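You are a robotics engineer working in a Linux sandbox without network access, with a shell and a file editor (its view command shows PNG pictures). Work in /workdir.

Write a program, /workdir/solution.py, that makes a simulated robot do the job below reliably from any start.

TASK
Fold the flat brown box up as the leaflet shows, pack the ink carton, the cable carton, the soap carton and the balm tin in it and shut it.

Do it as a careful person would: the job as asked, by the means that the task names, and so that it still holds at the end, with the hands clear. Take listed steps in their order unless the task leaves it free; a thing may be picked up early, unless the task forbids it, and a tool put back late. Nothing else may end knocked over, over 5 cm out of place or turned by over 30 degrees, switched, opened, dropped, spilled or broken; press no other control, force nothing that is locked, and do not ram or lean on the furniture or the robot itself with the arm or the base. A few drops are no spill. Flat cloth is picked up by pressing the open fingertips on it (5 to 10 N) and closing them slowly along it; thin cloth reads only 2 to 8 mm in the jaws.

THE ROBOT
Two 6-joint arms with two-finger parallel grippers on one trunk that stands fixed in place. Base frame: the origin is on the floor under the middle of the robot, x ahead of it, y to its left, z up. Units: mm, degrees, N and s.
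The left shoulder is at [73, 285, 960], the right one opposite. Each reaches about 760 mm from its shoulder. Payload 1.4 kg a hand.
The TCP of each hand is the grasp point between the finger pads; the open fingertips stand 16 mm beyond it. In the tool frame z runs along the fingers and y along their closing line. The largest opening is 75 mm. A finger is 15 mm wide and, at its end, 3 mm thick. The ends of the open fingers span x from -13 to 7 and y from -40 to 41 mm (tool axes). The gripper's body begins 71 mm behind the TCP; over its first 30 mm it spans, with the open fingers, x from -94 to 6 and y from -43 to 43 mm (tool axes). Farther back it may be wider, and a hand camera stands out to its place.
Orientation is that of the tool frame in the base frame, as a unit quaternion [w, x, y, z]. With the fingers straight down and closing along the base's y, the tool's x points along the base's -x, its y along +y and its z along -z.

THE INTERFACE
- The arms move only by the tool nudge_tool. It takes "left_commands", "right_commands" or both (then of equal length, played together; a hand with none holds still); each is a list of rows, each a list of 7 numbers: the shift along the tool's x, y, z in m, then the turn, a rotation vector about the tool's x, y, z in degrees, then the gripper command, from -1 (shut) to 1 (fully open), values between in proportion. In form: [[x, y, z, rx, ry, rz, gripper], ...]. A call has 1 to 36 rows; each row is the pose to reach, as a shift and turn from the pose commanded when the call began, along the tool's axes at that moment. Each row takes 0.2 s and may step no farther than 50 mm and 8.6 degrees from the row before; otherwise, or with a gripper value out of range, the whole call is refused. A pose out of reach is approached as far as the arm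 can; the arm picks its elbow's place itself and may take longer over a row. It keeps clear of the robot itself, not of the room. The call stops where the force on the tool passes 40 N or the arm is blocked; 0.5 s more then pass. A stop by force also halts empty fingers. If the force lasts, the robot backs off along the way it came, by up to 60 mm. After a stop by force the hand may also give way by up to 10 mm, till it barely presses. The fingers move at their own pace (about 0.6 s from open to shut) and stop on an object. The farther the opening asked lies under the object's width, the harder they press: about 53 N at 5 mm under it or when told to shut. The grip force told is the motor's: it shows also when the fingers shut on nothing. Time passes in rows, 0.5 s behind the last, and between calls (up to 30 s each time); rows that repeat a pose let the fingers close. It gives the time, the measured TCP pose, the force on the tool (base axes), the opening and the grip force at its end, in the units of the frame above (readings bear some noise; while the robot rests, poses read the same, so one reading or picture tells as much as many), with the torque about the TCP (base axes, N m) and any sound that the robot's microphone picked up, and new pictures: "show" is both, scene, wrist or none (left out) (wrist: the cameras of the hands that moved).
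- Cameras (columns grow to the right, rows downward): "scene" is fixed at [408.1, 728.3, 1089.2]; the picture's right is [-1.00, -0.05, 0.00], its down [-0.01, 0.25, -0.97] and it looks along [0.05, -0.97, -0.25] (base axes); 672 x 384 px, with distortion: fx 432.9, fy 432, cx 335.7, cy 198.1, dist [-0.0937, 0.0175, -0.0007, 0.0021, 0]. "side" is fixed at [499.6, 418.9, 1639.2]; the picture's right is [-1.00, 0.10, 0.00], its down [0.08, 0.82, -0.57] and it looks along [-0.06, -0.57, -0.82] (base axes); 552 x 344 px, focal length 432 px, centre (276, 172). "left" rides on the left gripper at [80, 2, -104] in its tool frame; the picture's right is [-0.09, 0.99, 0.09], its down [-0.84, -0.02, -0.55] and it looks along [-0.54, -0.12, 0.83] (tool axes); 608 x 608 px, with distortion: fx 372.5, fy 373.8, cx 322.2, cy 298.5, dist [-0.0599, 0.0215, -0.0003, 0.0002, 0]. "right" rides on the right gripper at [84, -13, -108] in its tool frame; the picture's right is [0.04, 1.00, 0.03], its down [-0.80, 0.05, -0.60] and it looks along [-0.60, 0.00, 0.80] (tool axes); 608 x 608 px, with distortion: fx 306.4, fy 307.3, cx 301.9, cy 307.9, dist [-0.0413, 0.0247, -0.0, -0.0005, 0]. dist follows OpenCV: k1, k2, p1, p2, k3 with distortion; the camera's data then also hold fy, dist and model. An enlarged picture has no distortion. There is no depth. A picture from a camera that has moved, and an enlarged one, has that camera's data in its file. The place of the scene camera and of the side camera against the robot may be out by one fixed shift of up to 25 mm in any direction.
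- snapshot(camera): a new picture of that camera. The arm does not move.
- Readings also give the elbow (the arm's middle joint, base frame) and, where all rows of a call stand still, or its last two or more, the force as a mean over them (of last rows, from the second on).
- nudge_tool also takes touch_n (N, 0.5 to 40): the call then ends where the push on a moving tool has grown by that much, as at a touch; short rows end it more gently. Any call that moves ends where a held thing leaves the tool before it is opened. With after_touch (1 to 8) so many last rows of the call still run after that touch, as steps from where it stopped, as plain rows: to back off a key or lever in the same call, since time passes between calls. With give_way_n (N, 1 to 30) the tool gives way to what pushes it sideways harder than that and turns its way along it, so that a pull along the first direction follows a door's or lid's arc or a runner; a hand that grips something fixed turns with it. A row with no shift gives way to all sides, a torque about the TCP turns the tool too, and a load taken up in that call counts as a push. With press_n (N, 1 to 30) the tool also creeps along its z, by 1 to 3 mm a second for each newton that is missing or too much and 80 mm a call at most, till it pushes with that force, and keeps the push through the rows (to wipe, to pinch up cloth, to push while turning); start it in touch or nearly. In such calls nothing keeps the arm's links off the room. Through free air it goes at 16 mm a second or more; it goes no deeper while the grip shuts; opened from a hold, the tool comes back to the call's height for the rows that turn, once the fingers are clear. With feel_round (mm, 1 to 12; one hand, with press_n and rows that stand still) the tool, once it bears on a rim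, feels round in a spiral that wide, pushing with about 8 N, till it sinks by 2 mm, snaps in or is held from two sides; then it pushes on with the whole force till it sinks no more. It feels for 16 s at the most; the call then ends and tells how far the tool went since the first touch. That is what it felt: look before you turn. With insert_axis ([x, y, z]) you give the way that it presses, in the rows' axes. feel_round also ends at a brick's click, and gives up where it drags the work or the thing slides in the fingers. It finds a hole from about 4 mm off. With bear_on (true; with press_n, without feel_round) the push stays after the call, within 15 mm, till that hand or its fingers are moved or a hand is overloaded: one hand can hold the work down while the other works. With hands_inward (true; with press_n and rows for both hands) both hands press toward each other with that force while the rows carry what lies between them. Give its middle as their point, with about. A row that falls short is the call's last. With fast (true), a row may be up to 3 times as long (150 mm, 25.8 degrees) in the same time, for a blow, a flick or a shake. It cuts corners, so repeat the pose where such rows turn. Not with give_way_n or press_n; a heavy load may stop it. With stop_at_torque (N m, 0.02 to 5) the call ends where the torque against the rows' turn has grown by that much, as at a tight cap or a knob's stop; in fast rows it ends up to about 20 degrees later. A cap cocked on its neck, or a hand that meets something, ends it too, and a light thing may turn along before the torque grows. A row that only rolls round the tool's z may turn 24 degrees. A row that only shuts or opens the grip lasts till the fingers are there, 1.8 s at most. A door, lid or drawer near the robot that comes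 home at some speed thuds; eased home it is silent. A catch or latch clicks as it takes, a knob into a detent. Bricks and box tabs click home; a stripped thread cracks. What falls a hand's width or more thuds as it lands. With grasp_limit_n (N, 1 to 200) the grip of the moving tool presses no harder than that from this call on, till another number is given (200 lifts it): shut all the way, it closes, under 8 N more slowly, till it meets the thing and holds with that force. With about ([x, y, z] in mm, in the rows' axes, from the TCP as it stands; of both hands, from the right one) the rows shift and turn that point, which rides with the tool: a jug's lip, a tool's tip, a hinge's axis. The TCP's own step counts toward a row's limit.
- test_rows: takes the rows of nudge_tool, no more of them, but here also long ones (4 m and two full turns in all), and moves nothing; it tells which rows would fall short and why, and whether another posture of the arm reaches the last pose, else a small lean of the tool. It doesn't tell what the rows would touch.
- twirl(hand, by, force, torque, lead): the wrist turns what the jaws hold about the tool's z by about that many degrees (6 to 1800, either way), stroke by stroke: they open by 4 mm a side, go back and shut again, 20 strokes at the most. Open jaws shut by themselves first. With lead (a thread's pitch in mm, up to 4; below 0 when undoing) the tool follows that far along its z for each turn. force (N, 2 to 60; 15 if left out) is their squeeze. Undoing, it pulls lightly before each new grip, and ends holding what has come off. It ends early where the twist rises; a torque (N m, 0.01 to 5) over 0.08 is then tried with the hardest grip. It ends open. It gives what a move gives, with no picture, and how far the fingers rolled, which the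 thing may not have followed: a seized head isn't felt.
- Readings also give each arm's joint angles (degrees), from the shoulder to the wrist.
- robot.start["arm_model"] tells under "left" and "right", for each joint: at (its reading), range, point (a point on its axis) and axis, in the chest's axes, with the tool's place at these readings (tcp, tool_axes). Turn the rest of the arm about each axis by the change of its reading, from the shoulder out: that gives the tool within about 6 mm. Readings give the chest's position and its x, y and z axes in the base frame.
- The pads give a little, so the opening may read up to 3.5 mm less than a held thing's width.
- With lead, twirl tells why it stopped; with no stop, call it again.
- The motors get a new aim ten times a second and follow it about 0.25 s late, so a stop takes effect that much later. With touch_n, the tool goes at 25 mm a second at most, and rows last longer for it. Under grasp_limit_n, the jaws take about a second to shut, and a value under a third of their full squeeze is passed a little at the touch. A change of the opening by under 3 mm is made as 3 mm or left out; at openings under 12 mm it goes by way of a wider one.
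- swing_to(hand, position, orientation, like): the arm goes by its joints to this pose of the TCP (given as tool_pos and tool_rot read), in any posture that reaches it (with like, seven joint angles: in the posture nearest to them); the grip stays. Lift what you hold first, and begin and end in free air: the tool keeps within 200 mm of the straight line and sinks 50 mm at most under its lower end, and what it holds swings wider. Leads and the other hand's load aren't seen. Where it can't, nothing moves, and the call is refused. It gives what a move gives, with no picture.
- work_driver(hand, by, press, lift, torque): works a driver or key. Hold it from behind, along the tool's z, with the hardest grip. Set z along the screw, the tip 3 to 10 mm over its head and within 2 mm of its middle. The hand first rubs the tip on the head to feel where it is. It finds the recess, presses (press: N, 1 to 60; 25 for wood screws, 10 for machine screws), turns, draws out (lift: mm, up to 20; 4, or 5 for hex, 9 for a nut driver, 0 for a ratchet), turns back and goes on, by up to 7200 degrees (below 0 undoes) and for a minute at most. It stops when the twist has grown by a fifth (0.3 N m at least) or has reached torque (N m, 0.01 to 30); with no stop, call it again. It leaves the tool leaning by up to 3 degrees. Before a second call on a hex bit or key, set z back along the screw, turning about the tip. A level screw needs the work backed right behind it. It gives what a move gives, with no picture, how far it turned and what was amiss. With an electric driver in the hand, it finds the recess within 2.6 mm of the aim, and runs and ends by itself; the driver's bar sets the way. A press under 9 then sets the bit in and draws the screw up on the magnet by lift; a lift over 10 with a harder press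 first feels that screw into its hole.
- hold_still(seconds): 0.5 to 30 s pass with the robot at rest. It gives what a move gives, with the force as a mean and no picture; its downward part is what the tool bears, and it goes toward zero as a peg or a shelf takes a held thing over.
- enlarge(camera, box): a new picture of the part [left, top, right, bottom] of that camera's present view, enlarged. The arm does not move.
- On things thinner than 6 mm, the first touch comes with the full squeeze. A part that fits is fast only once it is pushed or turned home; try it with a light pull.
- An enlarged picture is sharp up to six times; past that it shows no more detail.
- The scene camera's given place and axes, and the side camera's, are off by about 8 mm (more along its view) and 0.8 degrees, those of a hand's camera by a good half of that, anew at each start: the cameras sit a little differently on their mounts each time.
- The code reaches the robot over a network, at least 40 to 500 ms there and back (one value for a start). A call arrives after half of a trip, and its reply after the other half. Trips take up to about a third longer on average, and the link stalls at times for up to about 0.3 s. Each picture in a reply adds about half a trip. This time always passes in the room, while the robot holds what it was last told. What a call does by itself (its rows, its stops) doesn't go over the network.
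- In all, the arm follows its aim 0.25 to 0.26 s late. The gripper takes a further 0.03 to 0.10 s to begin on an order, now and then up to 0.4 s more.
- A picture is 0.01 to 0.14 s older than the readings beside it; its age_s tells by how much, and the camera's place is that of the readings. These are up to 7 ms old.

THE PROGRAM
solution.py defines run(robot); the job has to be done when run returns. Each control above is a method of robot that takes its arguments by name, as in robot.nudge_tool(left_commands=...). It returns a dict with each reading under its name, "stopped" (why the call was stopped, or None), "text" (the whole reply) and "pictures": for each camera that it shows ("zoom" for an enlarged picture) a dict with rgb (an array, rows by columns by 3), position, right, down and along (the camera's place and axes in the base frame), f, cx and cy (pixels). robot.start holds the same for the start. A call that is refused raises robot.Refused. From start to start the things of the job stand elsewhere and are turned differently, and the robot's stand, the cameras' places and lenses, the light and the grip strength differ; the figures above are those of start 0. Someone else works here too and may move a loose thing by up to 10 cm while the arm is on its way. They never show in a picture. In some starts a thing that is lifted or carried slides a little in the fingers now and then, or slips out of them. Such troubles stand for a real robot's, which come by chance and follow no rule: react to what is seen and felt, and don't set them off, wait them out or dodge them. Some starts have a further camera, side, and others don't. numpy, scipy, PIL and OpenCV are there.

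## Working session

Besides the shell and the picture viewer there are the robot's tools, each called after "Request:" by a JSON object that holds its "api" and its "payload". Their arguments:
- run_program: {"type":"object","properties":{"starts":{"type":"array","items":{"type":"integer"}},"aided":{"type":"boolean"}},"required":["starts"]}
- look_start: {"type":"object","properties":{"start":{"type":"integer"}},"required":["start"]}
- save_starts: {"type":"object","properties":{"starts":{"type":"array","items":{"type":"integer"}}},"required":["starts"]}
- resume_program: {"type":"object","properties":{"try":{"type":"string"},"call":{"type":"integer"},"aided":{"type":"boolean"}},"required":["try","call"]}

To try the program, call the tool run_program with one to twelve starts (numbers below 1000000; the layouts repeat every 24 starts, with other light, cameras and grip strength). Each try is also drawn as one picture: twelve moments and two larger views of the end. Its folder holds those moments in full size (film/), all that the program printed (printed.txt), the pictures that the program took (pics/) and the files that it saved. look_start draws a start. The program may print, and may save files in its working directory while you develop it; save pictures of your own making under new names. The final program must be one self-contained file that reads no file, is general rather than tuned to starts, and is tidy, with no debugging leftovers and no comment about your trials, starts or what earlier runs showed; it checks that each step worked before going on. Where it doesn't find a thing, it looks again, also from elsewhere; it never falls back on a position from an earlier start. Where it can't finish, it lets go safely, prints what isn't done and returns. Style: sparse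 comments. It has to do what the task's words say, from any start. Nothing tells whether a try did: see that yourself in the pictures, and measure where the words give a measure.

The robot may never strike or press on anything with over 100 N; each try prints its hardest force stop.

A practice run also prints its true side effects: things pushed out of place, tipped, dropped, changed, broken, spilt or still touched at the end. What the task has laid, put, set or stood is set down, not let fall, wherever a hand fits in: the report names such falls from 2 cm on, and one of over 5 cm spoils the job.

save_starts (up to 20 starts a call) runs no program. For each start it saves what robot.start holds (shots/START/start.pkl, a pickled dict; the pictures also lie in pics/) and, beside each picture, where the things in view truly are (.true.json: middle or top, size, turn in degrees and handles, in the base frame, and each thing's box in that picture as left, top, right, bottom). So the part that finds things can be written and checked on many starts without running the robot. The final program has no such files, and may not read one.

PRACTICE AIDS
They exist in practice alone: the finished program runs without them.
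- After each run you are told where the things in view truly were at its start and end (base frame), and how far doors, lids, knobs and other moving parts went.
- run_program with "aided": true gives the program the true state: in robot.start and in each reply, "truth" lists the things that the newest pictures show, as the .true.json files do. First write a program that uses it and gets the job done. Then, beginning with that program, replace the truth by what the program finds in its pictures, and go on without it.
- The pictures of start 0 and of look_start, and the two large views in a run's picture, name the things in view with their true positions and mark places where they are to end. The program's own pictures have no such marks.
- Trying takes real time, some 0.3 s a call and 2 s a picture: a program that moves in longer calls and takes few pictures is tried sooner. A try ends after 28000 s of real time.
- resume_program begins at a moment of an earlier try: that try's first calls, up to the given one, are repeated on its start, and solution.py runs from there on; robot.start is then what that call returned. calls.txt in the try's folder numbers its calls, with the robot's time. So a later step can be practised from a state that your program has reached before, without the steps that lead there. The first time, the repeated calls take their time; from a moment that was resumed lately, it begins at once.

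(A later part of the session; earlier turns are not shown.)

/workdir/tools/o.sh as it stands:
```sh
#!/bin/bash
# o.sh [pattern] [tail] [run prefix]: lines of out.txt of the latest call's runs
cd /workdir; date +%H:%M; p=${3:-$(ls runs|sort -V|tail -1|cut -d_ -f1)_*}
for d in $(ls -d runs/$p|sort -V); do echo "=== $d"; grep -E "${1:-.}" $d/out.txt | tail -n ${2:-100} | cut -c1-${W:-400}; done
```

Request:
{"api": "run_program", "payload": {"starts": [19], "aided": true}}

```text
start 19: the program crashed; ended at 3 s after 2 calls; force stops 0; side effects: none; picture: runs/019_start19/film.png
truly, at the start (base frame, mm): flat brown box middle [431.0, 29.0, 742.0], turned -87.0 degrees; ink carton middle [458.0, 304.0, 750.0], turned -101.0 degrees; flat brown box inside top [433.0, 30.0, 744.0], turned -87.0 degrees; cable carton middle [485.0, -168.0, 749.0], turned -94.0 degrees; soap carton middle [331.0, 285.0, 750.0], turned -9.0 degrees; balm tin middle [356.0, -170.0, 750.0], turned -111.0 degrees; flat brown box right front ear middle [345.0, -96.0, 742.0], turned to -0.0 degrees (shut 90.0, open 0.0); flat brown box left front ear middle [333.0, 146.0, 742.0], turned to -0.0 degrees (shut 90.0, open 0.0); flat brown box inner wall middle [283.0, 22.0, 742.0], turned to -0.0 degrees (shut 90.0, open 0.0); flat brown box wall top middle [311.0, 24.0, 742.0], turned to -0.0 degrees (shut 90.0, open 0.0); flat brown box front wall middle [339.0, 25.0, 742.0], turned to -0.0 degrees (shut 90.0, open 0.0); flat brown box left side middle [425.0, 151.0, 742.0], turned to 0.0 degrees (shut 90.0, open 0.0); flat brown box right side middle [437.0, -92.0, 742.0], turned to 0.0 degrees (shut 90.0, open 0.0); flat brown box left back ear middle [516.0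, 155.0, 742.0], turned to 0.0 degrees (shut 90.0, open 0.0); flat brown box right back ear middle [528.0, -87.0, 742.0], turned to 0.0 degrees (shut 90.0, open 0.0); flat brown box back wall middle [523.0, 34.0, 742.0], turned to -0.0 degrees (shut 90.0, open 0.0)
truly, at the end (base frame, mm): flat brown box middle [431.0, 29.0, 742.0], turned -87.0 degrees; ink carton middle [458.0, 304.0, 750.0], turned -101.0 degrees; flat brown box inside top [433.0, 30.0, 744.0], turned -87.0 degrees; cable carton middle [485.0, -168.0, 749.0], turned -94.0 degrees; soap carton middle [331.0, 285.0, 750.0], turned -9.0 degrees; balm tin middle [356.0, -170.0, 750.0], turned -111.0 degrees; flat brown box left front ear middle [333.0, 146.0, 742.0], turned to -0.0 degrees (shut 90.0, open 0.0); flat brown box left side middle [425.0, 151.0, 742.0], turned to 0.0 degrees (shut 90.0, open 0.0); flat brown box right front ear middle [345.0, -96.0, 742.0], turned to -0.0 degrees (shut 90.0, open 0.0); flat brown box right side middle [437.0, -92.0, 742.0], turned to 0.0 degrees (shut 90.0, open 0.0); flat brown box left back ear middle [516.0, 155.0, 742.0], turned to 0.0 degrees (shut 90.0, open 0.0); flat brown box wall top middle [311.0, 24.0, 742.0], turned to -0.0 degrees (shut 90.0, open 0.0); flat brown box front wall middle [339.0, 25.0, 742.0], turned to -0.0 degrees (shut 90.0, open 0.0); flat brown box inner wall middle [283.0, 22.0, 742.0], turned to -0.0 degrees (shut 90.0, open 0.0); hub cover middle [577.0, 447.0, 754.0], turned 69.0 degrees; flat brown box right back ear middle [528.0, -87.0, 742.0], turned to 0.0 degrees (shut 90.0, open 0.0)
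truly, parts that move: flat brown box right front ear turns from 90 (shut) to 0 (open) degrees: -0 at the start, -0 to -0 on the way, -0 at the end; flat brown box left front ear turns from 90 (shut) to 0 (open) degrees: -0 at the start, -0 to -0 on the way, -0 at the end; flat brown box inner wall turns from 90 (shut) to 0 (open) degrees: -0 at the start, -0 to -0 on the way, -0 at the end; flat brown box wall top turns from 90 (shut) to 0 (open) degrees: -0 at the start, -0 to -0 on the way, -0 at the end; flat brown box front wall turns from 90 (shut) to 0 (open) degrees: -0 at the start, -0 to -0 on the way, -0 at the end; flat brown box left side turns from 90 (shut) to 0 (open) degrees: 0 at the start, 0 to 0 on the way, 0 at the end; flat brown box right side turns from 90 (shut) to 0 (open) degrees: 0 at the start, 0 to 0 on the way, 0 at the end; flat brown box left back ear turns from 90 (shut) to 0 (open) degrees: 0 at the start, 0 to 0 on the way, 0 at the end
exception
Traceback (most recent call last):
  File "solution.py", line 778, in run
    def run(robot): debug(robot,go,['survey'])
                    ~~~~~^^^^^^^^^^^^^^^^^^^^^
  File "solution.py", line 771, in debug
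    SPY.mark('end')
    ~~~~~~~~^^^^^^^
  File "solution.py", line 735, in mark
    pickle.dump(s.state(),open(f'st_{s.n}.pkl','wb')); log('##',s.n,f'{s.t:.0f}s',name,'|',s.truth(True))
    ~~~~~~~~~~~^^^^^^^^^^^^^^^^^^^^^^^^^^^^^^^^^^^^^^
AttributeError: Can't get local object 'debug.<locals>.wrapped.<locals>.w'
```

```bash
cd /workdir && tools/o.sh; cat src/cal.py
```

```text
08:50
=== runs/019_start19
1 look_from/travel L 299,299,949 d -1,-1,-1 f 2,0,4 g0 R 298,-301,950 d -2,-1,0 f 1,0,3 g0 | 431,29,742,-87,0 
## EXC     return [View(self.robot.snapshot(camera=arm.name)["pictures"][arm.name], arm, self.other(arm)) for arm in arms]                  ~~~~~~~~~~~~~~~~~~~^^^^^^^^^^^^^^^^^   File "solution.py", line 750, in f     s.keep(r,tag)     ~~~~~~^^^^^^^   File "solution.py", line 728, in keep     pickle.dump(e,open('log.pkl','ab'))     ~~~~~~~~~~~^^^^^^^^^^^^^^^^^^^^^^^^ AttributeError: Can't get loca
CAL={19: {'left': [0.1, 0.21, 0.39, -3.88, 2.12, -1.91, -14.84, -6.03, 4.16, 3.34, -0.48, -4.74, -0.39, 0.12, 0.07], 'right': [0.51, 0.22, -0.22, 2.76, 1.27, 0.34, 10.58, -0.92, -2.73, 4.9, 0.57, -6.96, 0.33, -0.26, -0.01]}, 7: {'left': [-0.66, 0.42, 0.01, -1.13, -1.01, -2.23, -5.14, -1.33, 1.7, -8.08, 2.02, 1.76, 0.12, -0.46, -0.02], 'right': [-0.19, 0.09, 1.05, 2.26, -0.84, 4.81, 16.6, -4.54, 0.09, 0.52, 3.12, 0.25, 0.22, -0.18, -0.02]}}
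```

```bash
cd /workdir && ls && wc -l src/* tools/* && cat src/a_math.py src/b_arm.py
```

```text
__pycache__
pics
runs
shots
solution.py
src
start0
tools
   59 src/a_math.py
  222 src/b_arm.py
   75 src/base0.py
  310 src/c_see.py
    1 src/cal.py
  107 src/d_fold.py
   76 src/dbg.py
   49 src/dbg0.py
   21 src/e1.py
   16 src/e2.py
   30 src/e3.py
   31 src/e4.py
   18 src/e5.py
   20 src/e6.py
   24 src/e7.py
    7 src/e8.py
   21 src/e9.py
   38 src/kin0.py
    6 tools/b.sh
   55 tools/fit0.py
    6 tools/lg.py
    2 tools/mk.sh
   15 tools/mont.py
    4 tools/o.sh
   38 tools/rp.py
   15 tools/top.py
   14 tools/vis.py
 1280 total
"""Folds a flat mailer box, packs four small goods into it and shuts it."""
import itertools

import cv2
import numpy as np
from scipy.ndimage import gaussian_filter1d
from scipy.optimize import least_squares
from scipy.spatial.transform import Rotation


class Failed(Exception):
    """A step did not work and cannot be put right."""


# ---------------------------------------------------------------- geometry

X, Y, Z = np.eye(3)
norm = np.linalg.norm


def vec(*values):
    return np.array(values, float)


def unit(v):
    return np.asarray(v, float) / norm(v)


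def sin(degrees):
    return np.sin(np.radians(degrees))


def cos(degrees):
    return np.cos(np.radians(degrees))


def atan(y, x):
    return np.degrees(np.arctan2(y, x))


def wrap(degrees, period=360):
    return (degrees + period / 2) % period - period / 2


def turn(rotation_vector):
    return cv2.Rodrigues(np.radians(np.asarray(rotation_vector, float)))[0]


def turn_vector(R):
    return np.degrees(Rotation.from_matrix(R).as_rotvec())


def aim(fingers, closing):
    """Tool axes with z along `fingers` and y as near to `closing` as can be."""
    z = unit(fingers)
    y = unit(closing - z * (z @ closing))
    return np.c_[np.cross(y, z), y, z]


# ---------------------------------------------------------------- arms

LOW = vec(-148, -88, 2, -88, 2, -118)
HIGH = vec(173, 118, 175, 88, 178, 118)
STIFFNESS = vec(320, 340, 340, 10, 10, 10)
STICTION = vec(0.08, 0.33, 0.2, 0.7, 0.45, 0.6)
PLAY = vec(0.14, 0.06, 0, 0, 0.04, 0.07)
TCP = vec(44, 0, 166.3)
TIP = vec(0, 0, 16)
OPEN = 75.0


def links(side, q):
    """Origin and axes of each link; the last is the TCP's."""
    p, R = vec(60, -300 * side, 960), turn(Z * side * q[0])
    out = [(p, R)]
    for shift, angle in (((20, 0, 0), q[1]), ((0, 0, 264), q[2]), ((-60, 0, 245), q[3])):
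        p, R = p + R @ shift, R @ turn(Y * angle)
        out.append((p, R))
    p, R = p + R[:, 2] * 74, R @ turn(X * side * (q[4] - 90))
    out.append((p, R))
    R = R @ turn(Z * side * q[5])
    return out + [(p + R @ TCP, R)]


def solve(side, p, R):
    """Joint angles for a TCP pose, or None where it is too far."""
    wrist = p - R @ TCP - (60, -300 * side, 960)
    heading = atan(wrist[1], wrist[0])
    M = turn(-Z * heading) @ R
    lean = np.degrees(np.arcsin(np.clip(-M[1, 2], -1, 1)))
    pitch = atan(M[0, 2], M[2, 2]) % 360
    r, z = norm(wrist[:2]) - 20 - 74 * sin(pitch), wrist[2] - 74 * cos(pitch)
    fore = np.hypot(245, 60)
    c = (r * r + z * z - 264 ** 2 - fore ** 2) / (2 * 264 * fore)
    if abs(c) > 1:
        return None
    bend = np.degrees(np.arccos(c))
    shoulder = atan(r, z) - atan(fore * sin(bend), 264 + fore * cos(bend))
    elbow = bend + atan(60, 245)
    return vec(side * heading, shoulder, elbow, pitch - shoulder - elbow, 90 + side * lean,
               side * atan(M[1, 0], M[1, 1]))


def tip_jacobian(side, q):
    frames = links(side, q)
    tip = frames[5][0] + frames[5][1] @ TIP
    axes = [R[:, k] * s for (_, R), k, s in zip(frames, (2, 1, 1, 1, 0, 2), (side, 1, 1, 1, side, side))]
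    points = [p for p, _ in frames[:5]] + [frames[4][0]]
    return np.cross(axes, tip - np.array(points)).T / 1000


class Pose:
    """Where the fingertips are to be, how wide open, and the force they are to push with."""

    def __init__(self, p, R, gap=0.0, push=(0, 0, 0)):
        self.p, self.R, self.gap, self.push = vec(*p), R, gap, vec(*push)

    def but(self, shift=0, **changes):
        return Pose(**{**vars(self), "p": self.p + shift, **changes})

    def towards(self, other, t):
        return Pose(self.p + (other.p - self.p) * t, self.R @ turn(turn_vector(self.R.T @ other.R) * t),
                    self.gap + (other.gap - self.gap) * t, self.push + (other.push - self.push) * t)


class Arm:
    def __init__(self, name, side):
        self.name, self.side = name, side
        self.offsets, self.base, self.mount = np.zeros(6), np.zeros(3), np.zeros(6)
        self.lead, self.slack = np.zeros(6), np.zeros(6)
        self.gains = np.ones(3)
        self.q = self.goal = self.commanded = None

    def read(self, reply):
        w, x, y, z = reply[self.name + "_tool_rot"]
        self.reading = vec(*reply[self.name + "_tool_pos"]), Rotation.from_quat([x, y, z, w]).as_matrix()
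        q = np.delete(reply[self.name + "_joint angles"], 2)
        finer = solve(self.side, *self.reading)
        if finer is not None and abs(finer - q).max() < 1:
            q = finer
        if self.q is not None:
            self.slack = np.clip(self.slack + self.q - q, -PLAY, PLAY)
        self.q = q
        self.gap = reply[self.name + "_finger_gap"]
        self.force = vec(*reply[self.name + "_wrist_force"])

    def pose_at(self, q, gap=0.0):
        p, R = links(self.side, q + self.offsets)[5]
        return Pose(p + R @ TIP + self.base, R, gap)

    @property
    def now(self):
        return self.pose_at(self.q + self.slack, self.gap)

    @property
    def load(self):
        """The force that the fingertips exert, from how far the joints trail their command."""
        lag = solve(self.side, *self.commanded) - self.q - self.lead
        give = np.degrees(tip_jacobian(self.side, self.q) / STIFFNESS)
        return np.linalg.lstsq((give / (STICTION + 0.1)).T, lag / (STICTION + 0.1), rcond=None)[0]

    def joints(self, pose):
        q = solve(self.side, pose.p - pose.R @ TIP - self.base, pose.R)
        return None if q is None else q - self.offsets

    def margin(self, pose):
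        """Degrees left to the nearest joint limit or to a stretched elbow."""
        q = self.joints(pose)
        return -99 if q is None else min((q - LOW).min(), (HIGH - q).min(), (q[2] - 22) / 2)

    def command_for(self, pose, before):
        """The TCP pose to ask for, so that the soft joints end at `pose` with its push."""
        q = self.joints(pose)
        self.lead = np.clip(self.lead + 1.5 * (q - self.joints(before)), -STICTION, STICTION)
        load = np.degrees(tip_jacobian(self.side, q).T @ pose.push / STIFFNESS)
        return links(self.side, np.clip(q + self.lead + load, LOW + 0.7, HIGH - 0.7))[5]

    def rows(self, poses):
        p0, R0 = self.commanded
        out = []
        for pose in poses:
            self.commanded = p, R = self.command_for(pose, self.goal)
            self.goal = pose
            grip = np.clip(pose.gap / OPEN * 2 - 1, -1, 1)
            out.append([float(v) for v in (*R0.T @ (p - p0) / 1000, *turn_vector(R0.T @ R), grip)])
        return out

    def resync(self):
        self.commanded = self.reading
        self.goal = self.pose_at(self.q, self.goal.gap if self.goal else self.gap)
        self.lead = np.zeros(6)


class Body:
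    """Both arms, moved through fingertip poses."""

    def __init__(self, robot):
        self.robot = robot
        self.arms = self.left, self.right = Arm("left", -1), Arm("right", 1)
        self.take(robot.start)
        for arm in self.arms:
            arm.resync()

    def take(self, reply):
        self.reply = reply
        for arm in self.arms:
            arm.read(reply)

    def move(self, paths, speed=150, ease=True, rest=0, **options):
        """Takes each arm through its poses in step; False if the robot cut the move short."""
        paths = {arm: [path] if isinstance(path, Pose) else list(path) for arm, path in paths.items()}
        legs = max(map(len, paths.values()))
        paths = {arm: [arm.goal] + path + path[-1:] * (legs - len(path)) for arm, path in paths.items()}
        lengths = [max(self.row_count(path[i], path[i + 1], speed) for path in paths.values()) for i in range(legs)]
        marks = np.r_[0, np.cumsum(lengths)]
        tail = [t for t in (0.9, 0.35, 0.08) if ease and t < marks[-1] - 0.2] + [0]
        ticks = np.linspace(0, marks[-1] - tail[0], int(np.ceil(marks[-1] - tail[0])) + 1)[1:]
        ticks = np.interp(np.r_[ticks, marks[-1] - vec(*tail[1:], *[0] * rest)], marks, range(legs + 1))
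        rows = {}
        for arm, path in paths.items():
            rows[arm] = [path[i].towards(path[i + 1], t - i) for t in ticks for i in [min(int(t), legs - 1)]]
            if min(map(arm.margin, rows[arm])) < min(0.5, arm.margin(arm.goal) - 1):
                raise Failed(f"the {arm.name} hand cannot reach {np.round(min(rows[arm], key=arm.margin).p)}")
        for first in range(0, len(ticks), 36):
            commands = {arm.name + "_commands": arm.rows(rows[arm][first:first + 36]) for arm in rows}
            self.take(self.robot.nudge_tool(**commands, **options))
            short = [arm for arm in rows if self.reply["stopped"] or f"{arm.name} hand out of reach" in self.reply["text"]]
            for arm in short:
                arm.resync()
            if short:
                return False
        return True

    @staticmethod
    def row_count(a, b, speed):
        swing = norm(turn_vector(a.R.T @ b.R)) / min(6.5, 2 + speed / 20) + norm(b.push - a.push) / 3
        return max(norm(b.p - a.p) / (0.2 * speed), swing, abs(b.gap - a.gap) / min(25, 0.4 * speed), 1e-3)

    def settle(self, *arms, within=1.0):
        """Works off what friction has left between goal and pose."""
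        for _ in range(3):
            late = [arm for arm in arms if norm(arm.now.p - arm.goal.p) > within]
            if not late:
                return
            for arm in late:
                error = arm.joints(arm.goal) - arm.q - arm.slack
                lag = np.clip(solve(arm.side, *arm.commanded) - arm.q, -STICTION, STICTION)
                arm.commanded = links(arm.side, arm.q + lag)[5]
                arm.lead = np.clip(lag + 4 * error, -STICTION, STICTION)
            self.move({arm: arm.goal for arm in late})

    def travel(self, goals, **options):
        """Goes to each goal by turning the joints evenly."""
        paths = {}
        for arm, goal in goals.items():
            if arm.margin(goal) < 0.5:
                raise Failed(f"the {arm.name} hand cannot reach {np.round(goal.p)}")
            steps = np.linspace([*arm.joints(arm.goal), arm.goal.gap], [*arm.joints(goal), goal.gap], 9)[1:]
            paths[arm] = [arm.pose_at(step[:6], step[6]) for step in steps]
        return self.move(paths, 200, **options)

    def other(self, arm):
        return self.arms[arm.side < 0]

    def look(self, *arms):
        return [View(self.robot.snapshot(camera=arm.name)["pictures"][arm.name], arm, self.other(arm)) for arm in arms]

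    def grip(self, arm, force):
        arm.goal = arm.goal.but(gap=0.0)
        self.move({arm: arm.goal}, grasp_limit_n=force)
        return arm.gap

    def swing(self, arm, pose):
        p, R = links(arm.side, arm.joints(pose))[5]
        x, y, z, w = Rotation.from_matrix(R).as_quat()
        self.take(self.robot.swing_to(hand=arm.name, position=p.tolist(), orientation=[w, x, y, z]))
        arm.resync()
        if not self.reply["stopped"]:
            arm.commanded, arm.goal = (p, R), pose.but(gap=arm.goal.gap)
```

```bash
cd /workdir && cat src/c_see.py src/d_fold.py
```

```text
# ---------------------------------------------------------------- the box
# Its frame: origin under the middle of the base, x along the front wall to the right, y towards the lid.

def mirrored(*half):
    return [*half, *[(-x, y) for x, y in half[::-1]]]


def make_panels():
    """Name: parent, a point on the crease, the way in which the panel leaves it, outline."""
    panels = {
        "base": (None, (0, 0), Y, mirrored((96.5, -66.5), (96.5, 66.7))),
        "front": ("base", (0, -66.5), -Y, mirrored((97.3, -116.5), (97.3, -72), (96, -66.5))),
        "top": ("front", (0, -116.5), -Y, mirrored((93.2, -123.3), (93.5, -116.5))),
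        "inner": ("top", (0, -123.3), -Y, mirrored((36.5, -170.9), (39, -174), (68.5, -174), (71, -170.9),
                                                   (90.7, -170.9), (93.2, -123.3))),
        "back": ("base", (0, 66.7), Y, mirrored((96.4, 66.7), (96.4, 116.8))),
        "lid": ("back", (0, 116.8), Y, mirrored((93, 116.8), (93, 240))),
        "flap": ("lid", (0, 240), Y, mirrored((88, 240), (76.2, 281.5))),
    }
    for s in (-1, 1):
        def outline(points, end=1):
            return [(s * x, end * y) for x, y in points][::s * end]

        panels["side", s] = ("base", (96.5 * s, 0), s * X,
                             outline([(96.5, -63.3), (146.5, -63.3), (146.5, 63.3), (96.5, 63.3)]))
        panels["wing", s] = ("lid", (92 * s, 0), s * X, outline(
            [(92, 123.3), (104, 128), (117, 140), (128, 157), (134.5, 170), (134.5, 218), (92, 234.6)]))
        for end in (-1, 1):
            panels["ear", s, end] = (("side", s), (0, 63.3 * end), end * Y, outline(
                [(99.6, 63.3), (144.5, 63.3), (144.5, 102.4), (134.5, 122.4), (99.6, 122.4)], end))
    return panels


def dotted(outline, step=3):
    """Points along an outline, and the outward direction at each."""
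    points, outward = [], []
    for p, q in zip(outline, outline[1:] + outline[:1]):
        p, q = vec(*p, 0), vec(*q, 0)
        count = int(norm(q - p) / step) + 1
        points += [p + (q - p) * (k + 0.5) / count for k in range(count)]
        outward += [np.cross(unit(q - p), Z)] * count
    return np.array(points), np.array(outward)


CARD = 3.0
PANELS = make_panels()
NAMES = list(PANELS)
SLOTS = [[(x, -57), (x + 36.5, -57), (x + 36.5, -61.7), (x, -61.7)] for x in (35, -71.5)]
LOOPS = [dotted(outline) for outline in [PANELS["base"][3], *SLOTS, *[PANELS[name][3] for name in NAMES[1:]]]]
EDGE, OUTWARD = (np.vstack(part) for part in zip(*LOOPS))
LOOP = np.repeat(range(len(LOOPS)), [len(points) for points, _ in LOOPS])
OWNER = np.maximum(LOOP - len(SLOTS), 0)


class Box:
    """State: x, y, z, two tilts, yaw, and the angle of each crease."""

    def __init__(self, state):
        self.state = np.r_[state, np.zeros(5 + len(NAMES) - len(state))]

    def __getitem__(self, name):
        return self.state[5 + NAMES.index(name)]

    def __setitem__(self, name, angle):
        self.state[5 + NAMES.index(name)] = angle

    @property
    def p(self):
        return self.state[:3]

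    @property
    def R(self):
        return turn((*self.state[3:5], 0)) @ turn(Z * self.state[5])

    def frames(self):
        frames = {"base": (self.R, self.p)}
        for name, angle in zip(NAMES[1:], self.state[6:]):
            parent, crease, way, _ = PANELS[name]
            (R, p), crease = frames[parent], vec(*crease, CARD / 2)
            folded = R @ turn((way[1] * angle, -way[0] * angle, 0))
            frames[name] = folded, p + (R - folded) @ crease
        return frames

    def place(self, points, owners):
        R, p = map(np.array, zip(*self.frames().values()))
        return np.einsum("nij,nj->ni", R[owners], points) + p[owners]


# ---------------------------------------------------------------- cameras

def block(xs, ys, zs):
    return np.array(list(itertools.product(xs, ys, zs)), float)


def hand_parts(pose):
    """Fingers, body, motor and camera as convex sets of points."""
    g = pose.gap / 2
    finger = np.vstack([block((-6, 6), (g, g + 2.5), [0]), block((-50, 6), (g, g + 16), [-47]),
                        block((-95, 6), (g, g + 24), (-68, -78))])
    wide = max(42, g + 24)
    parts = [finger, finger * (1, -1, 1), block((-95, 6), (-wide, wide), (-78, -102)),
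             block((-76, -12), (-32, 32), (-102, -215)), block((-12, 102), (-22, 22), (-115, -150))]
    return [pose.p + part @ pose.R.T for part in parts]


def arm_parts(arm):
    frames = links(arm.side, arm.q + arm.offsets)
    joints = [p + arm.base for p, _ in frames[1:5]] + [frames[4][0] + arm.base - 55 * frames[3][1][:, 0]]
    cube = block(*[(-36, 36)] * 3)
    return hand_parts(arm.now) + [np.vstack([a + cube, b + cube]) for a, b in zip(joints, joints[1:])]


class View:
    """A picture from a hand's camera."""

    def __init__(self, picture, arm, other):
        self.arm, self.q, self.raw = arm, arm.q + arm.slack, picture["rgb"]
        self.focal = vec(picture["f"], picture.get("fy", picture["f"]))
        self.centre, self.dist = vec(picture["cx"], picture["cy"]), picture.get("dist", np.zeros(5))
        p, R = arm.reading
        self.seat = R.T @ (picture["position"] - p) - TIP, R.T @ np.c_[picture["right"], picture["down"], picture["along"]]
        self.locate()
        self.hidden = np.zeros(self.raw.shape[:2], np.uint8)
        for part in hand_parts(arm.now)[:4] + arm_parts(other):
            if self.faces(part).any():
                hull = cv2.convexHull(self.project(part).astype(np.int32))
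                margin = 5 * self.focal[0] / norm(part - self.p, axis=1).mean() + 3
                cv2.fillConvexPoly(self.hidden, hull, 1)
                cv2.polylines(self.hidden, [hull], True, 1, int(2 * margin))

    def locate(self):
        hand = self.arm.pose_at(self.q)
        self.p = hand.p + hand.R @ (self.seat[0] + self.arm.mount[:3])
        self.R = hand.R @ turn(self.arm.mount[3:]) @ self.seat[1]

    def faces(self, points):
        rays = points - self.p
        return rays @ self.R[:, 2] > 0.5 * norm(rays, axis=-1)

    def project(self, points):
        local = (points - self.p) @ self.R
        xy = local[..., :2] / np.maximum(local[..., 2:], 0.3 * norm(local, axis=-1, keepdims=True))
        r2 = np.minimum((xy ** 2).sum(-1, keepdims=True), 3)
        k1, k2, p1, p2, _ = self.dist
        skew = vec(p2, p1)
        return self.centre + self.focal * (xy * (1 + k1 * r2 + k2 * r2 ** 2 + 2 * (xy @ skew)[..., None]) + r2 * skew)

    def sees(self, points):
        return self.faces(points) & (sample(1 - self.hidden, self.project(points)) > 0)

    def colours(self):
        """The picture, balanced so that the table is grey."""
        return cv2.GaussianBlur(self.raw.astype(np.float32), (0, 0), 0.8) * self.arm.gains.astype(np.float32)


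def sample(image, pixels):
    found = cv2.remap(image, pixels.astype(np.float32).reshape(len(pixels), -1, 2), None, cv2.INTER_LINEAR)
    return found.reshape(pixels.shape[:-1] + image.shape[2:])


def grid(xs, ys, z, step):
    x, y = np.meshgrid(np.arange(*xs, step), np.arange(*ys, step))
    return np.stack([x, y, np.full(x.shape, z)], -1).astype(float)


def is_card(colours):
    r, g, b = np.moveaxis(np.log(colours + 3), -1, 0)
    return (r - b > 0.33) & (r - b < 1.2) & (g - b > 0.33 * (r - b)) & (g - b < 0.8 * (r - b))


def balance(arm, views, z):
    table = grid((300, 680), (-240, 420), z, 4)
    pixels = np.vstack([sample(cv2.blur(view.raw, (3, 3)), view.project(table))[view.sees(table)] for view in views]) + 1.0
    warmth = np.log(pixels[:, 0] / pixels[:, 2])
    pixels = pixels[warmth < np.percentile(warmth, 15) + 0.25]
    arm.gains = 128 / np.median(pixels[pixels.sum(1) > np.median(pixels.sum(1))], axis=0)


def find_edges(view, feature, points, outward, along, radius, least=2.0):
    """Looks across projected edges for the place where `feature` ends; gives pixels, normals and which were found."""
    pixels = view.project(points)
    normals = (view.project(points + along) - pixels) @ [[0, -1], [1, 0]]
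    normals /= norm(normals, axis=1, keepdims=True) + 1e-9
    normals *= np.sign(((view.project(points + outward) - pixels) * normals).sum(1, keepdims=True))
    steps = np.arange(-radius - 4, radius + 4.5)
    lines = pixels[:, None] + steps[:, None] * normals[:, None]
    values = sample(feature, lines)
    fall = -gaussian_filter1d(values, 1.0, axis=1, order=1)
    usable = gaussian_filter1d(sample(1.0 - view.hidden, lines), 1.5, axis=1, mode="constant") > 0.98
    usable &= np.roll(values, -2, 1) < 0.6 * np.roll(values, 3, 1)
    best = (fall * usable * np.exp(-0.35 * (steps / radius) ** 2)).argmax(1).clip(1, len(steps) - 2)
    before, peak, after = (fall[range(len(best)), best + k] for k in (-1, 0, 1))
    shift = steps[best] + np.clip((before - after) / (2 * (before - 2 * peak + after) - 1e-6), -1, 1)
    return pixels + shift[:, None] * normals, normals, (peak > least) & usable[range(len(best)), best]


def silhouette(view, box):
    """Edge points on the faces turned to the camera, and the numbers of those that stand against the background."""
    points, outward, up = (box.place(EDGE + shift, OWNER) for shift in (0, OUTWARD, Z))
    local = EDGE + np.outer(((view.p - points) * (up - points)).sum(1) > 0, CARD * Z)
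    outward, points = outward - points, box.place(local, OWNER)
    pixels, covered = view.project(points), np.zeros_like(view.hidden)
    for k in range(len(LOOPS)):
        cv2.fillPoly(covered, [(pixels[LOOP == k] * 8).astype(np.int32)], int(not 0 < k <= len(SLOTS)), shift=3)
    away = view.project(points + outward) - pixels
    beyond = pixels + 2.5 * away / (norm(away, axis=1, keepdims=True) + 1e-9)
    return local, np.flatnonzero(view.sees(points) & (sample(covered, beyond) == 0)), covered


def descend(errors, state, prior, spread, scale):
    """Robust Gauss-Newton steps on the entries that have a spread; gives the state and its information."""
    free = np.flatnonzero(spread)
    state = state.copy()
    for _ in range(2):
        now = errors(state)
        slopes = np.array([errors(state + 0.05 * step) - now for step in np.eye(len(state))[free]]).T / 0.05
        change = np.zeros(len(free))
        for _ in range(6):
            weights = 1 / (scale ** 2 + (now + slopes @ change) ** 2) / 4
            information = slopes.T * weights @ slopes + np.diag(spread[free] ** -2.0)
            change = -np.linalg.solve(information, slopes.T @ (weights * now) + (state - prior)[free] / spread[free] ** 2)
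        state[free] += change
    return state, information


def fit_box(views, box, spread, radii=(20, 10, 5, 3)):
    """The box near `box` whose outline matches the pictures, with how much of each panel's outline was found."""
    features = [view.colours() @ np.float32([1, 0, -1]) for view in views]
    fitted = Box(box.state)
    for radius in radii:
        matches, shown = [], np.zeros(len(NAMES))
        for view, feature in zip(views, features):
            local, chosen, _ = silhouette(view, fitted)
            if len(chosen):
                local, owners, out = local[chosen], OWNER[chosen], OUTWARD[chosen]
                points, outward, along = (fitted.place(local + shift, owners) for shift in (0, out, np.cross(Z, out)))
                pixels, normals, found = find_edges(view, feature, points, outward - points, along - points, radius)
                matches.append((view, local[found], owners[found], pixels[found], normals[found]))
                shown += np.bincount(owners, minlength=len(NAMES))

        def errors(state):
            return np.concatenate([[]] + [((view.project(Box(state).place(local, owners)) - pixels) * normals).sum(1)
                                          for view, local, owners, pixels, normals in matches])

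        fitted.state, fitted.information = descend(errors, fitted.state, box.state, spread.state, max(radius / 5, 0.7))
    owners = np.concatenate([[]] + [match[2] for match in matches]).astype(int)
    fitted.shown = shown
    fitted.found = np.bincount(owners[abs(errors(fitted.state)) < 1 + len(views) / 2], minlength=len(NAMES))
    fitted.support = fitted.found.sum() / (shown.sum() + 10)
    return fitted


def guess_blank(views, z):
    """The two likeliest poses of the flat blank, facing opposite ways."""
    step, half = 4, 80
    table = grid((-200, 1000), (-720, 720), z, step)
    votes = sum((2.0 * is_card(sample(view.colours(), view.project(table))) - 1) * view.sees(table) for view in views)
    votes = (votes / (sum(view.sees(table) for view in views) + 0.5)).astype(np.float32)
    guesses = []
    for yaw in range(-180, 180, 3):
        shape = np.zeros((2 * half + 1, 2 * half + 1), np.float32)
        for *_, outline in PANELS.values():
            cv2.fillPoly(shape, [np.round(outline @ turn(Z * yaw)[:2, :2].T / step + half).astype(np.int32)], 1)
        _, score, _, (column, row) = cv2.minMaxLoc(cv2.matchTemplate(votes, shape, cv2.TM_CCORR))
        guesses.append((score, *table[row + half, column + half], 0, 0, yaw))
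    best = max(guesses)
    return [Box(guess[1:]) for guess in (best, max(g for g in guesses if abs(wrap(g[-1] - best[-1])) > 90))]


def sight_blank(views, box, radii):
    """Where each picture by itself puts the flat blank, for those that show it well."""
    fits = [(view, fit_box([view], box, Box((25, 25, 15, 3, 3, 5)), radii)) for view in views]
    return [(view, fit) for view, fit in fits if fit.support > 0.55 and fit.found.sum() > 60]


def calibrate(arms, rounds):
    """Finds the joint, base and camera offsets with which all sightings of each round agree; gives the last box."""
    spread = np.tile(vec(0.7, 0.7, 0.7, 3, 3, 3, 10, 10, 5, 4, 4, 4, 0.4, 0.4, 0.4), 2)
    wobble = np.diag(vec(0.6, 0.6, 0.6, 0.15, 0.15, 0.15) ** 2)
    start = np.concatenate([np.r_[arm.offsets, arm.base, arm.mount] for arm in arms] + [[rounds[0][0].z]] +
                           [sightings[0].flat for sightings in rounds])

    def errors(x):
        for arm, values in zip(arms, x[:30].reshape(2, 15)):
            arm.offsets, arm.base, arm.mount = values[:6], values[6:9], values[9:]
        out = [x[:30] / spread]
        for sightings, (px, py, yaw) in zip(rounds, x[31:].reshape(-1, 3)):
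            for seen in sightings:
                view = seen.view
                view.locate()
                twist = np.degrees(cv2.Rodrigues(view.R @ seen.R @ turn(-Z * yaw))[0].ravel())
                out.append(seen.weight @ np.r_[view.p + view.R @ seen.p - (px, py, x[30]), twist])
        return np.concatenate(out)

    for seen in itertools.chain(*rounds):
        seen.weight = np.linalg.inv(np.linalg.cholesky(seen.covariance + wobble))
    x = least_squares(errors, start, loss="soft_l1", max_nfev=15).x
    x = least_squares(errors, x, loss="cauchy", f_scale=2.5, max_nfev=15).x
    errors(x)
    return Box((x[-3], x[-2], x[30], 0, 0, x[-1]))


class Sighting:
    """The blank's pose in the axes of the camera that saw it."""

    def __init__(self, view, fit):
        self.view, self.p, self.R = view, view.R.T @ (fit.p - view.p), view.R.T @ fit.R
        self.z, self.flat, self.covariance = fit.p[2], fit.state[[0, 1, 5]], np.linalg.inv(fit.information)


# ---------------------------------------------------------------- folding

ACROSS = aim(-Z, -X)
TABLE_GUESS = 740
# Fingertip x, distance from the middle, z, then heading, pitch and lean of the hand.
LOOKOUTS = [(300, 300, 950, 0, -10, 0), (410, 280, 930, 0, 0, 0), (430, 110, 870, -30, 0, 15),
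            (330, 190, 870, -40, -30, 40), (280, 170, 950, 35, 0, 0), (290, 160, 910, 130, -35, -40),
            (420, 160, 860, 120, 20, 10), (340, 150, 880, 30, -10, 10)]


def lengthwise(side):
    """Fingers down and closing from front to back, the camera on the arm's own side."""
    return turn(Z * 90 * side) @ ACROSS


class Folder:
    def __init__(self, body):
        self.body, self.move, self.other = body, body.move, body.other
        self.box, self.rounds = None, []

    def look_from(self, lookouts):
        views = []
        for x, y, z, heading, pitch, lean in lookouts:
            self.body.travel({arm: Pose((x, -y * arm.side, z), turn(Z * heading * arm.side) @ turn(-Y * pitch) @
                                        turn(X * lean * arm.side) @ aim(-Z, Y)) for arm in self.body.arms}, rest=1)
            views += self.body.look(*self.body.arms)
        return views

    def survey(self):
        """Finds the blank and calibrates both arms on it."""
        views = self.look_from(LOOKOUTS)
        for arm in self.body.arms:
            balance(arm, [view for view in views if view.arm is arm], TABLE_GUESS)
        fits = max((sight_blank(views, guess, (45, 28, 14, 7, 3)) for guess in guess_blank(views, TABLE_GUESS)),
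                   key=lambda fits: sum(fit.found.sum() for _, fit in fits))
        for radii in ((25, 12, 6, 3), (8, 4, 3), None):
            if len(fits) < 3:
                raise Failed("the flat box was not found")
            self.rounds = [[Sighting(*fit) for fit in fits]]
            self.box = calibrate(self.body.arms, self.rounds)
            for view in views:
                view.locate()
            fits = radii and sight_blank(views, self.box, radii)
        return views

    def at(self, p, R, gap=0.0, push=(0, 0, 0), point=(0, 0, 0)):
        """The pose that brings `point` (tool axes, from between the fingertips) to p in the box's frame."""
        return Pose(self.box.p + self.box.R @ (vec(*p) - R @ point), self.box.R @ R, gap, self.box.R @ push)

    def hop(self, goals, height=75, **options):
        """Up, over and down to each goal."""
        paths = {}
        for arm, goal in goals.items():
            over = [pose.but(Z * max(0, self.box.p[2] + height - pose.p[2]), push=(0, 0, 0)) for pose in (arm.goal, goal)]
            paths[arm] = over + [goal]
        return self.move(paths, **options)

    def pin(self, arm, x, y):
        R = turn(Y * 15 * arm.side) @ ACROSS
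        self.hop({arm: self.at((x, y, 12), R)})
        self.move({arm: [self.at((x, y, 3), R), self.at((x, y, 3), R, push=(0, 0, -14))]}, 40)

    def aside(self, arm):
        return self.at((190 * arm.side, 0, 90), turn(Y * 15 * arm.side) @ ACROSS)

    def prise(self, arm):
        """Pinches a flat side wall between crease and edge and rolls it up a little."""
        s, y = arm.side, -20
        R = turn(Y * 5 * s) @ ACROSS
        over, on = (self.at((92 * s, y, z), R, 60, point=(0, 30 * s, 0)) for z in (12, 3))
        self.hop({arm: over, self.other(arm): self.aside(self.other(arm)).but(self.box.R @ X * -60 * s)})
        self.move({arm: [on, on.but(push=-16 * Z)]}, 40)
        self.body.grip(arm, 12)
        self.move({arm: [self.at((94 * s, y, 3), turn(Y * (4 - a) * s) @ ACROSS, 0, -16 * Z, (0, 27 * s, 0))
                         for a in (10, 20, 30, 40)]}, 30)
        self.move({arm: arm.goal.but(gap=70, push=(0, 0, 0))})

    def fold_side(self, arm, top=148):
        s = arm.side

        def against(a, r, lean, force):
            p = (s * (96.5 + r * cos(a) + 3 * sin(a)), 0, 1.5 + r * sin(a) - 3 * cos(a))
            return self.at(p, turn(Y * lean * s) @ ACROSS, 0, force * vec(-s * sin(a), 0, cos(a)))

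        R = turn(Y * 42 * s) @ ACROSS
        self.hop({arm: self.at((157 * s, 0, 12), R)})
        self.pin(self.other(arm), -20 * s, 0)
        path = [self.at((152 * s, 0, 4), R), self.at((141 * s, 0, 4), R), against(30, 42, 42, 3), against(50, 40, 36, 4)]
        path += [against(a, 38, 28, 4) for a in (70, 90, 110, 130)] + [against(top, 38, 28, 10)]
        self.move({arm: path}, 70)
        self.move({arm: [against(120, 42, 28, 0), against(95, 48, 28, 0), against(80, 65, 28, 0)]})

    def fold_ear(self, arm, end, top=155):
        s = arm.side
        R = turn(Y * 10 * s) @ turn(X * 10) @ ACROSS

        def against(a, force):
            out, ahead = vec(-s * sin(a), end * cos(a), 0), vec(-s * cos(a), -end * sin(a), 0)
            flank = vec(16, 144, 0) * ahead
            touch = vec(0, 4, 0) + flank / np.sqrt(flank @ ahead)
            return self.at(vec(98 * s, 63.3 * end, 36) + 38 * out - 1.5 * ahead - touch, R, 0, force * ahead)

        self.hop({arm: against(-55, 0)})
        self.move({arm: [against(a, 1.5 * (a > 0)) for a in np.linspace(-25, top, 8)]}, 100)
        self.move({arm: [against(110, 0), against(80, 0).but(Z * 25)]})
```

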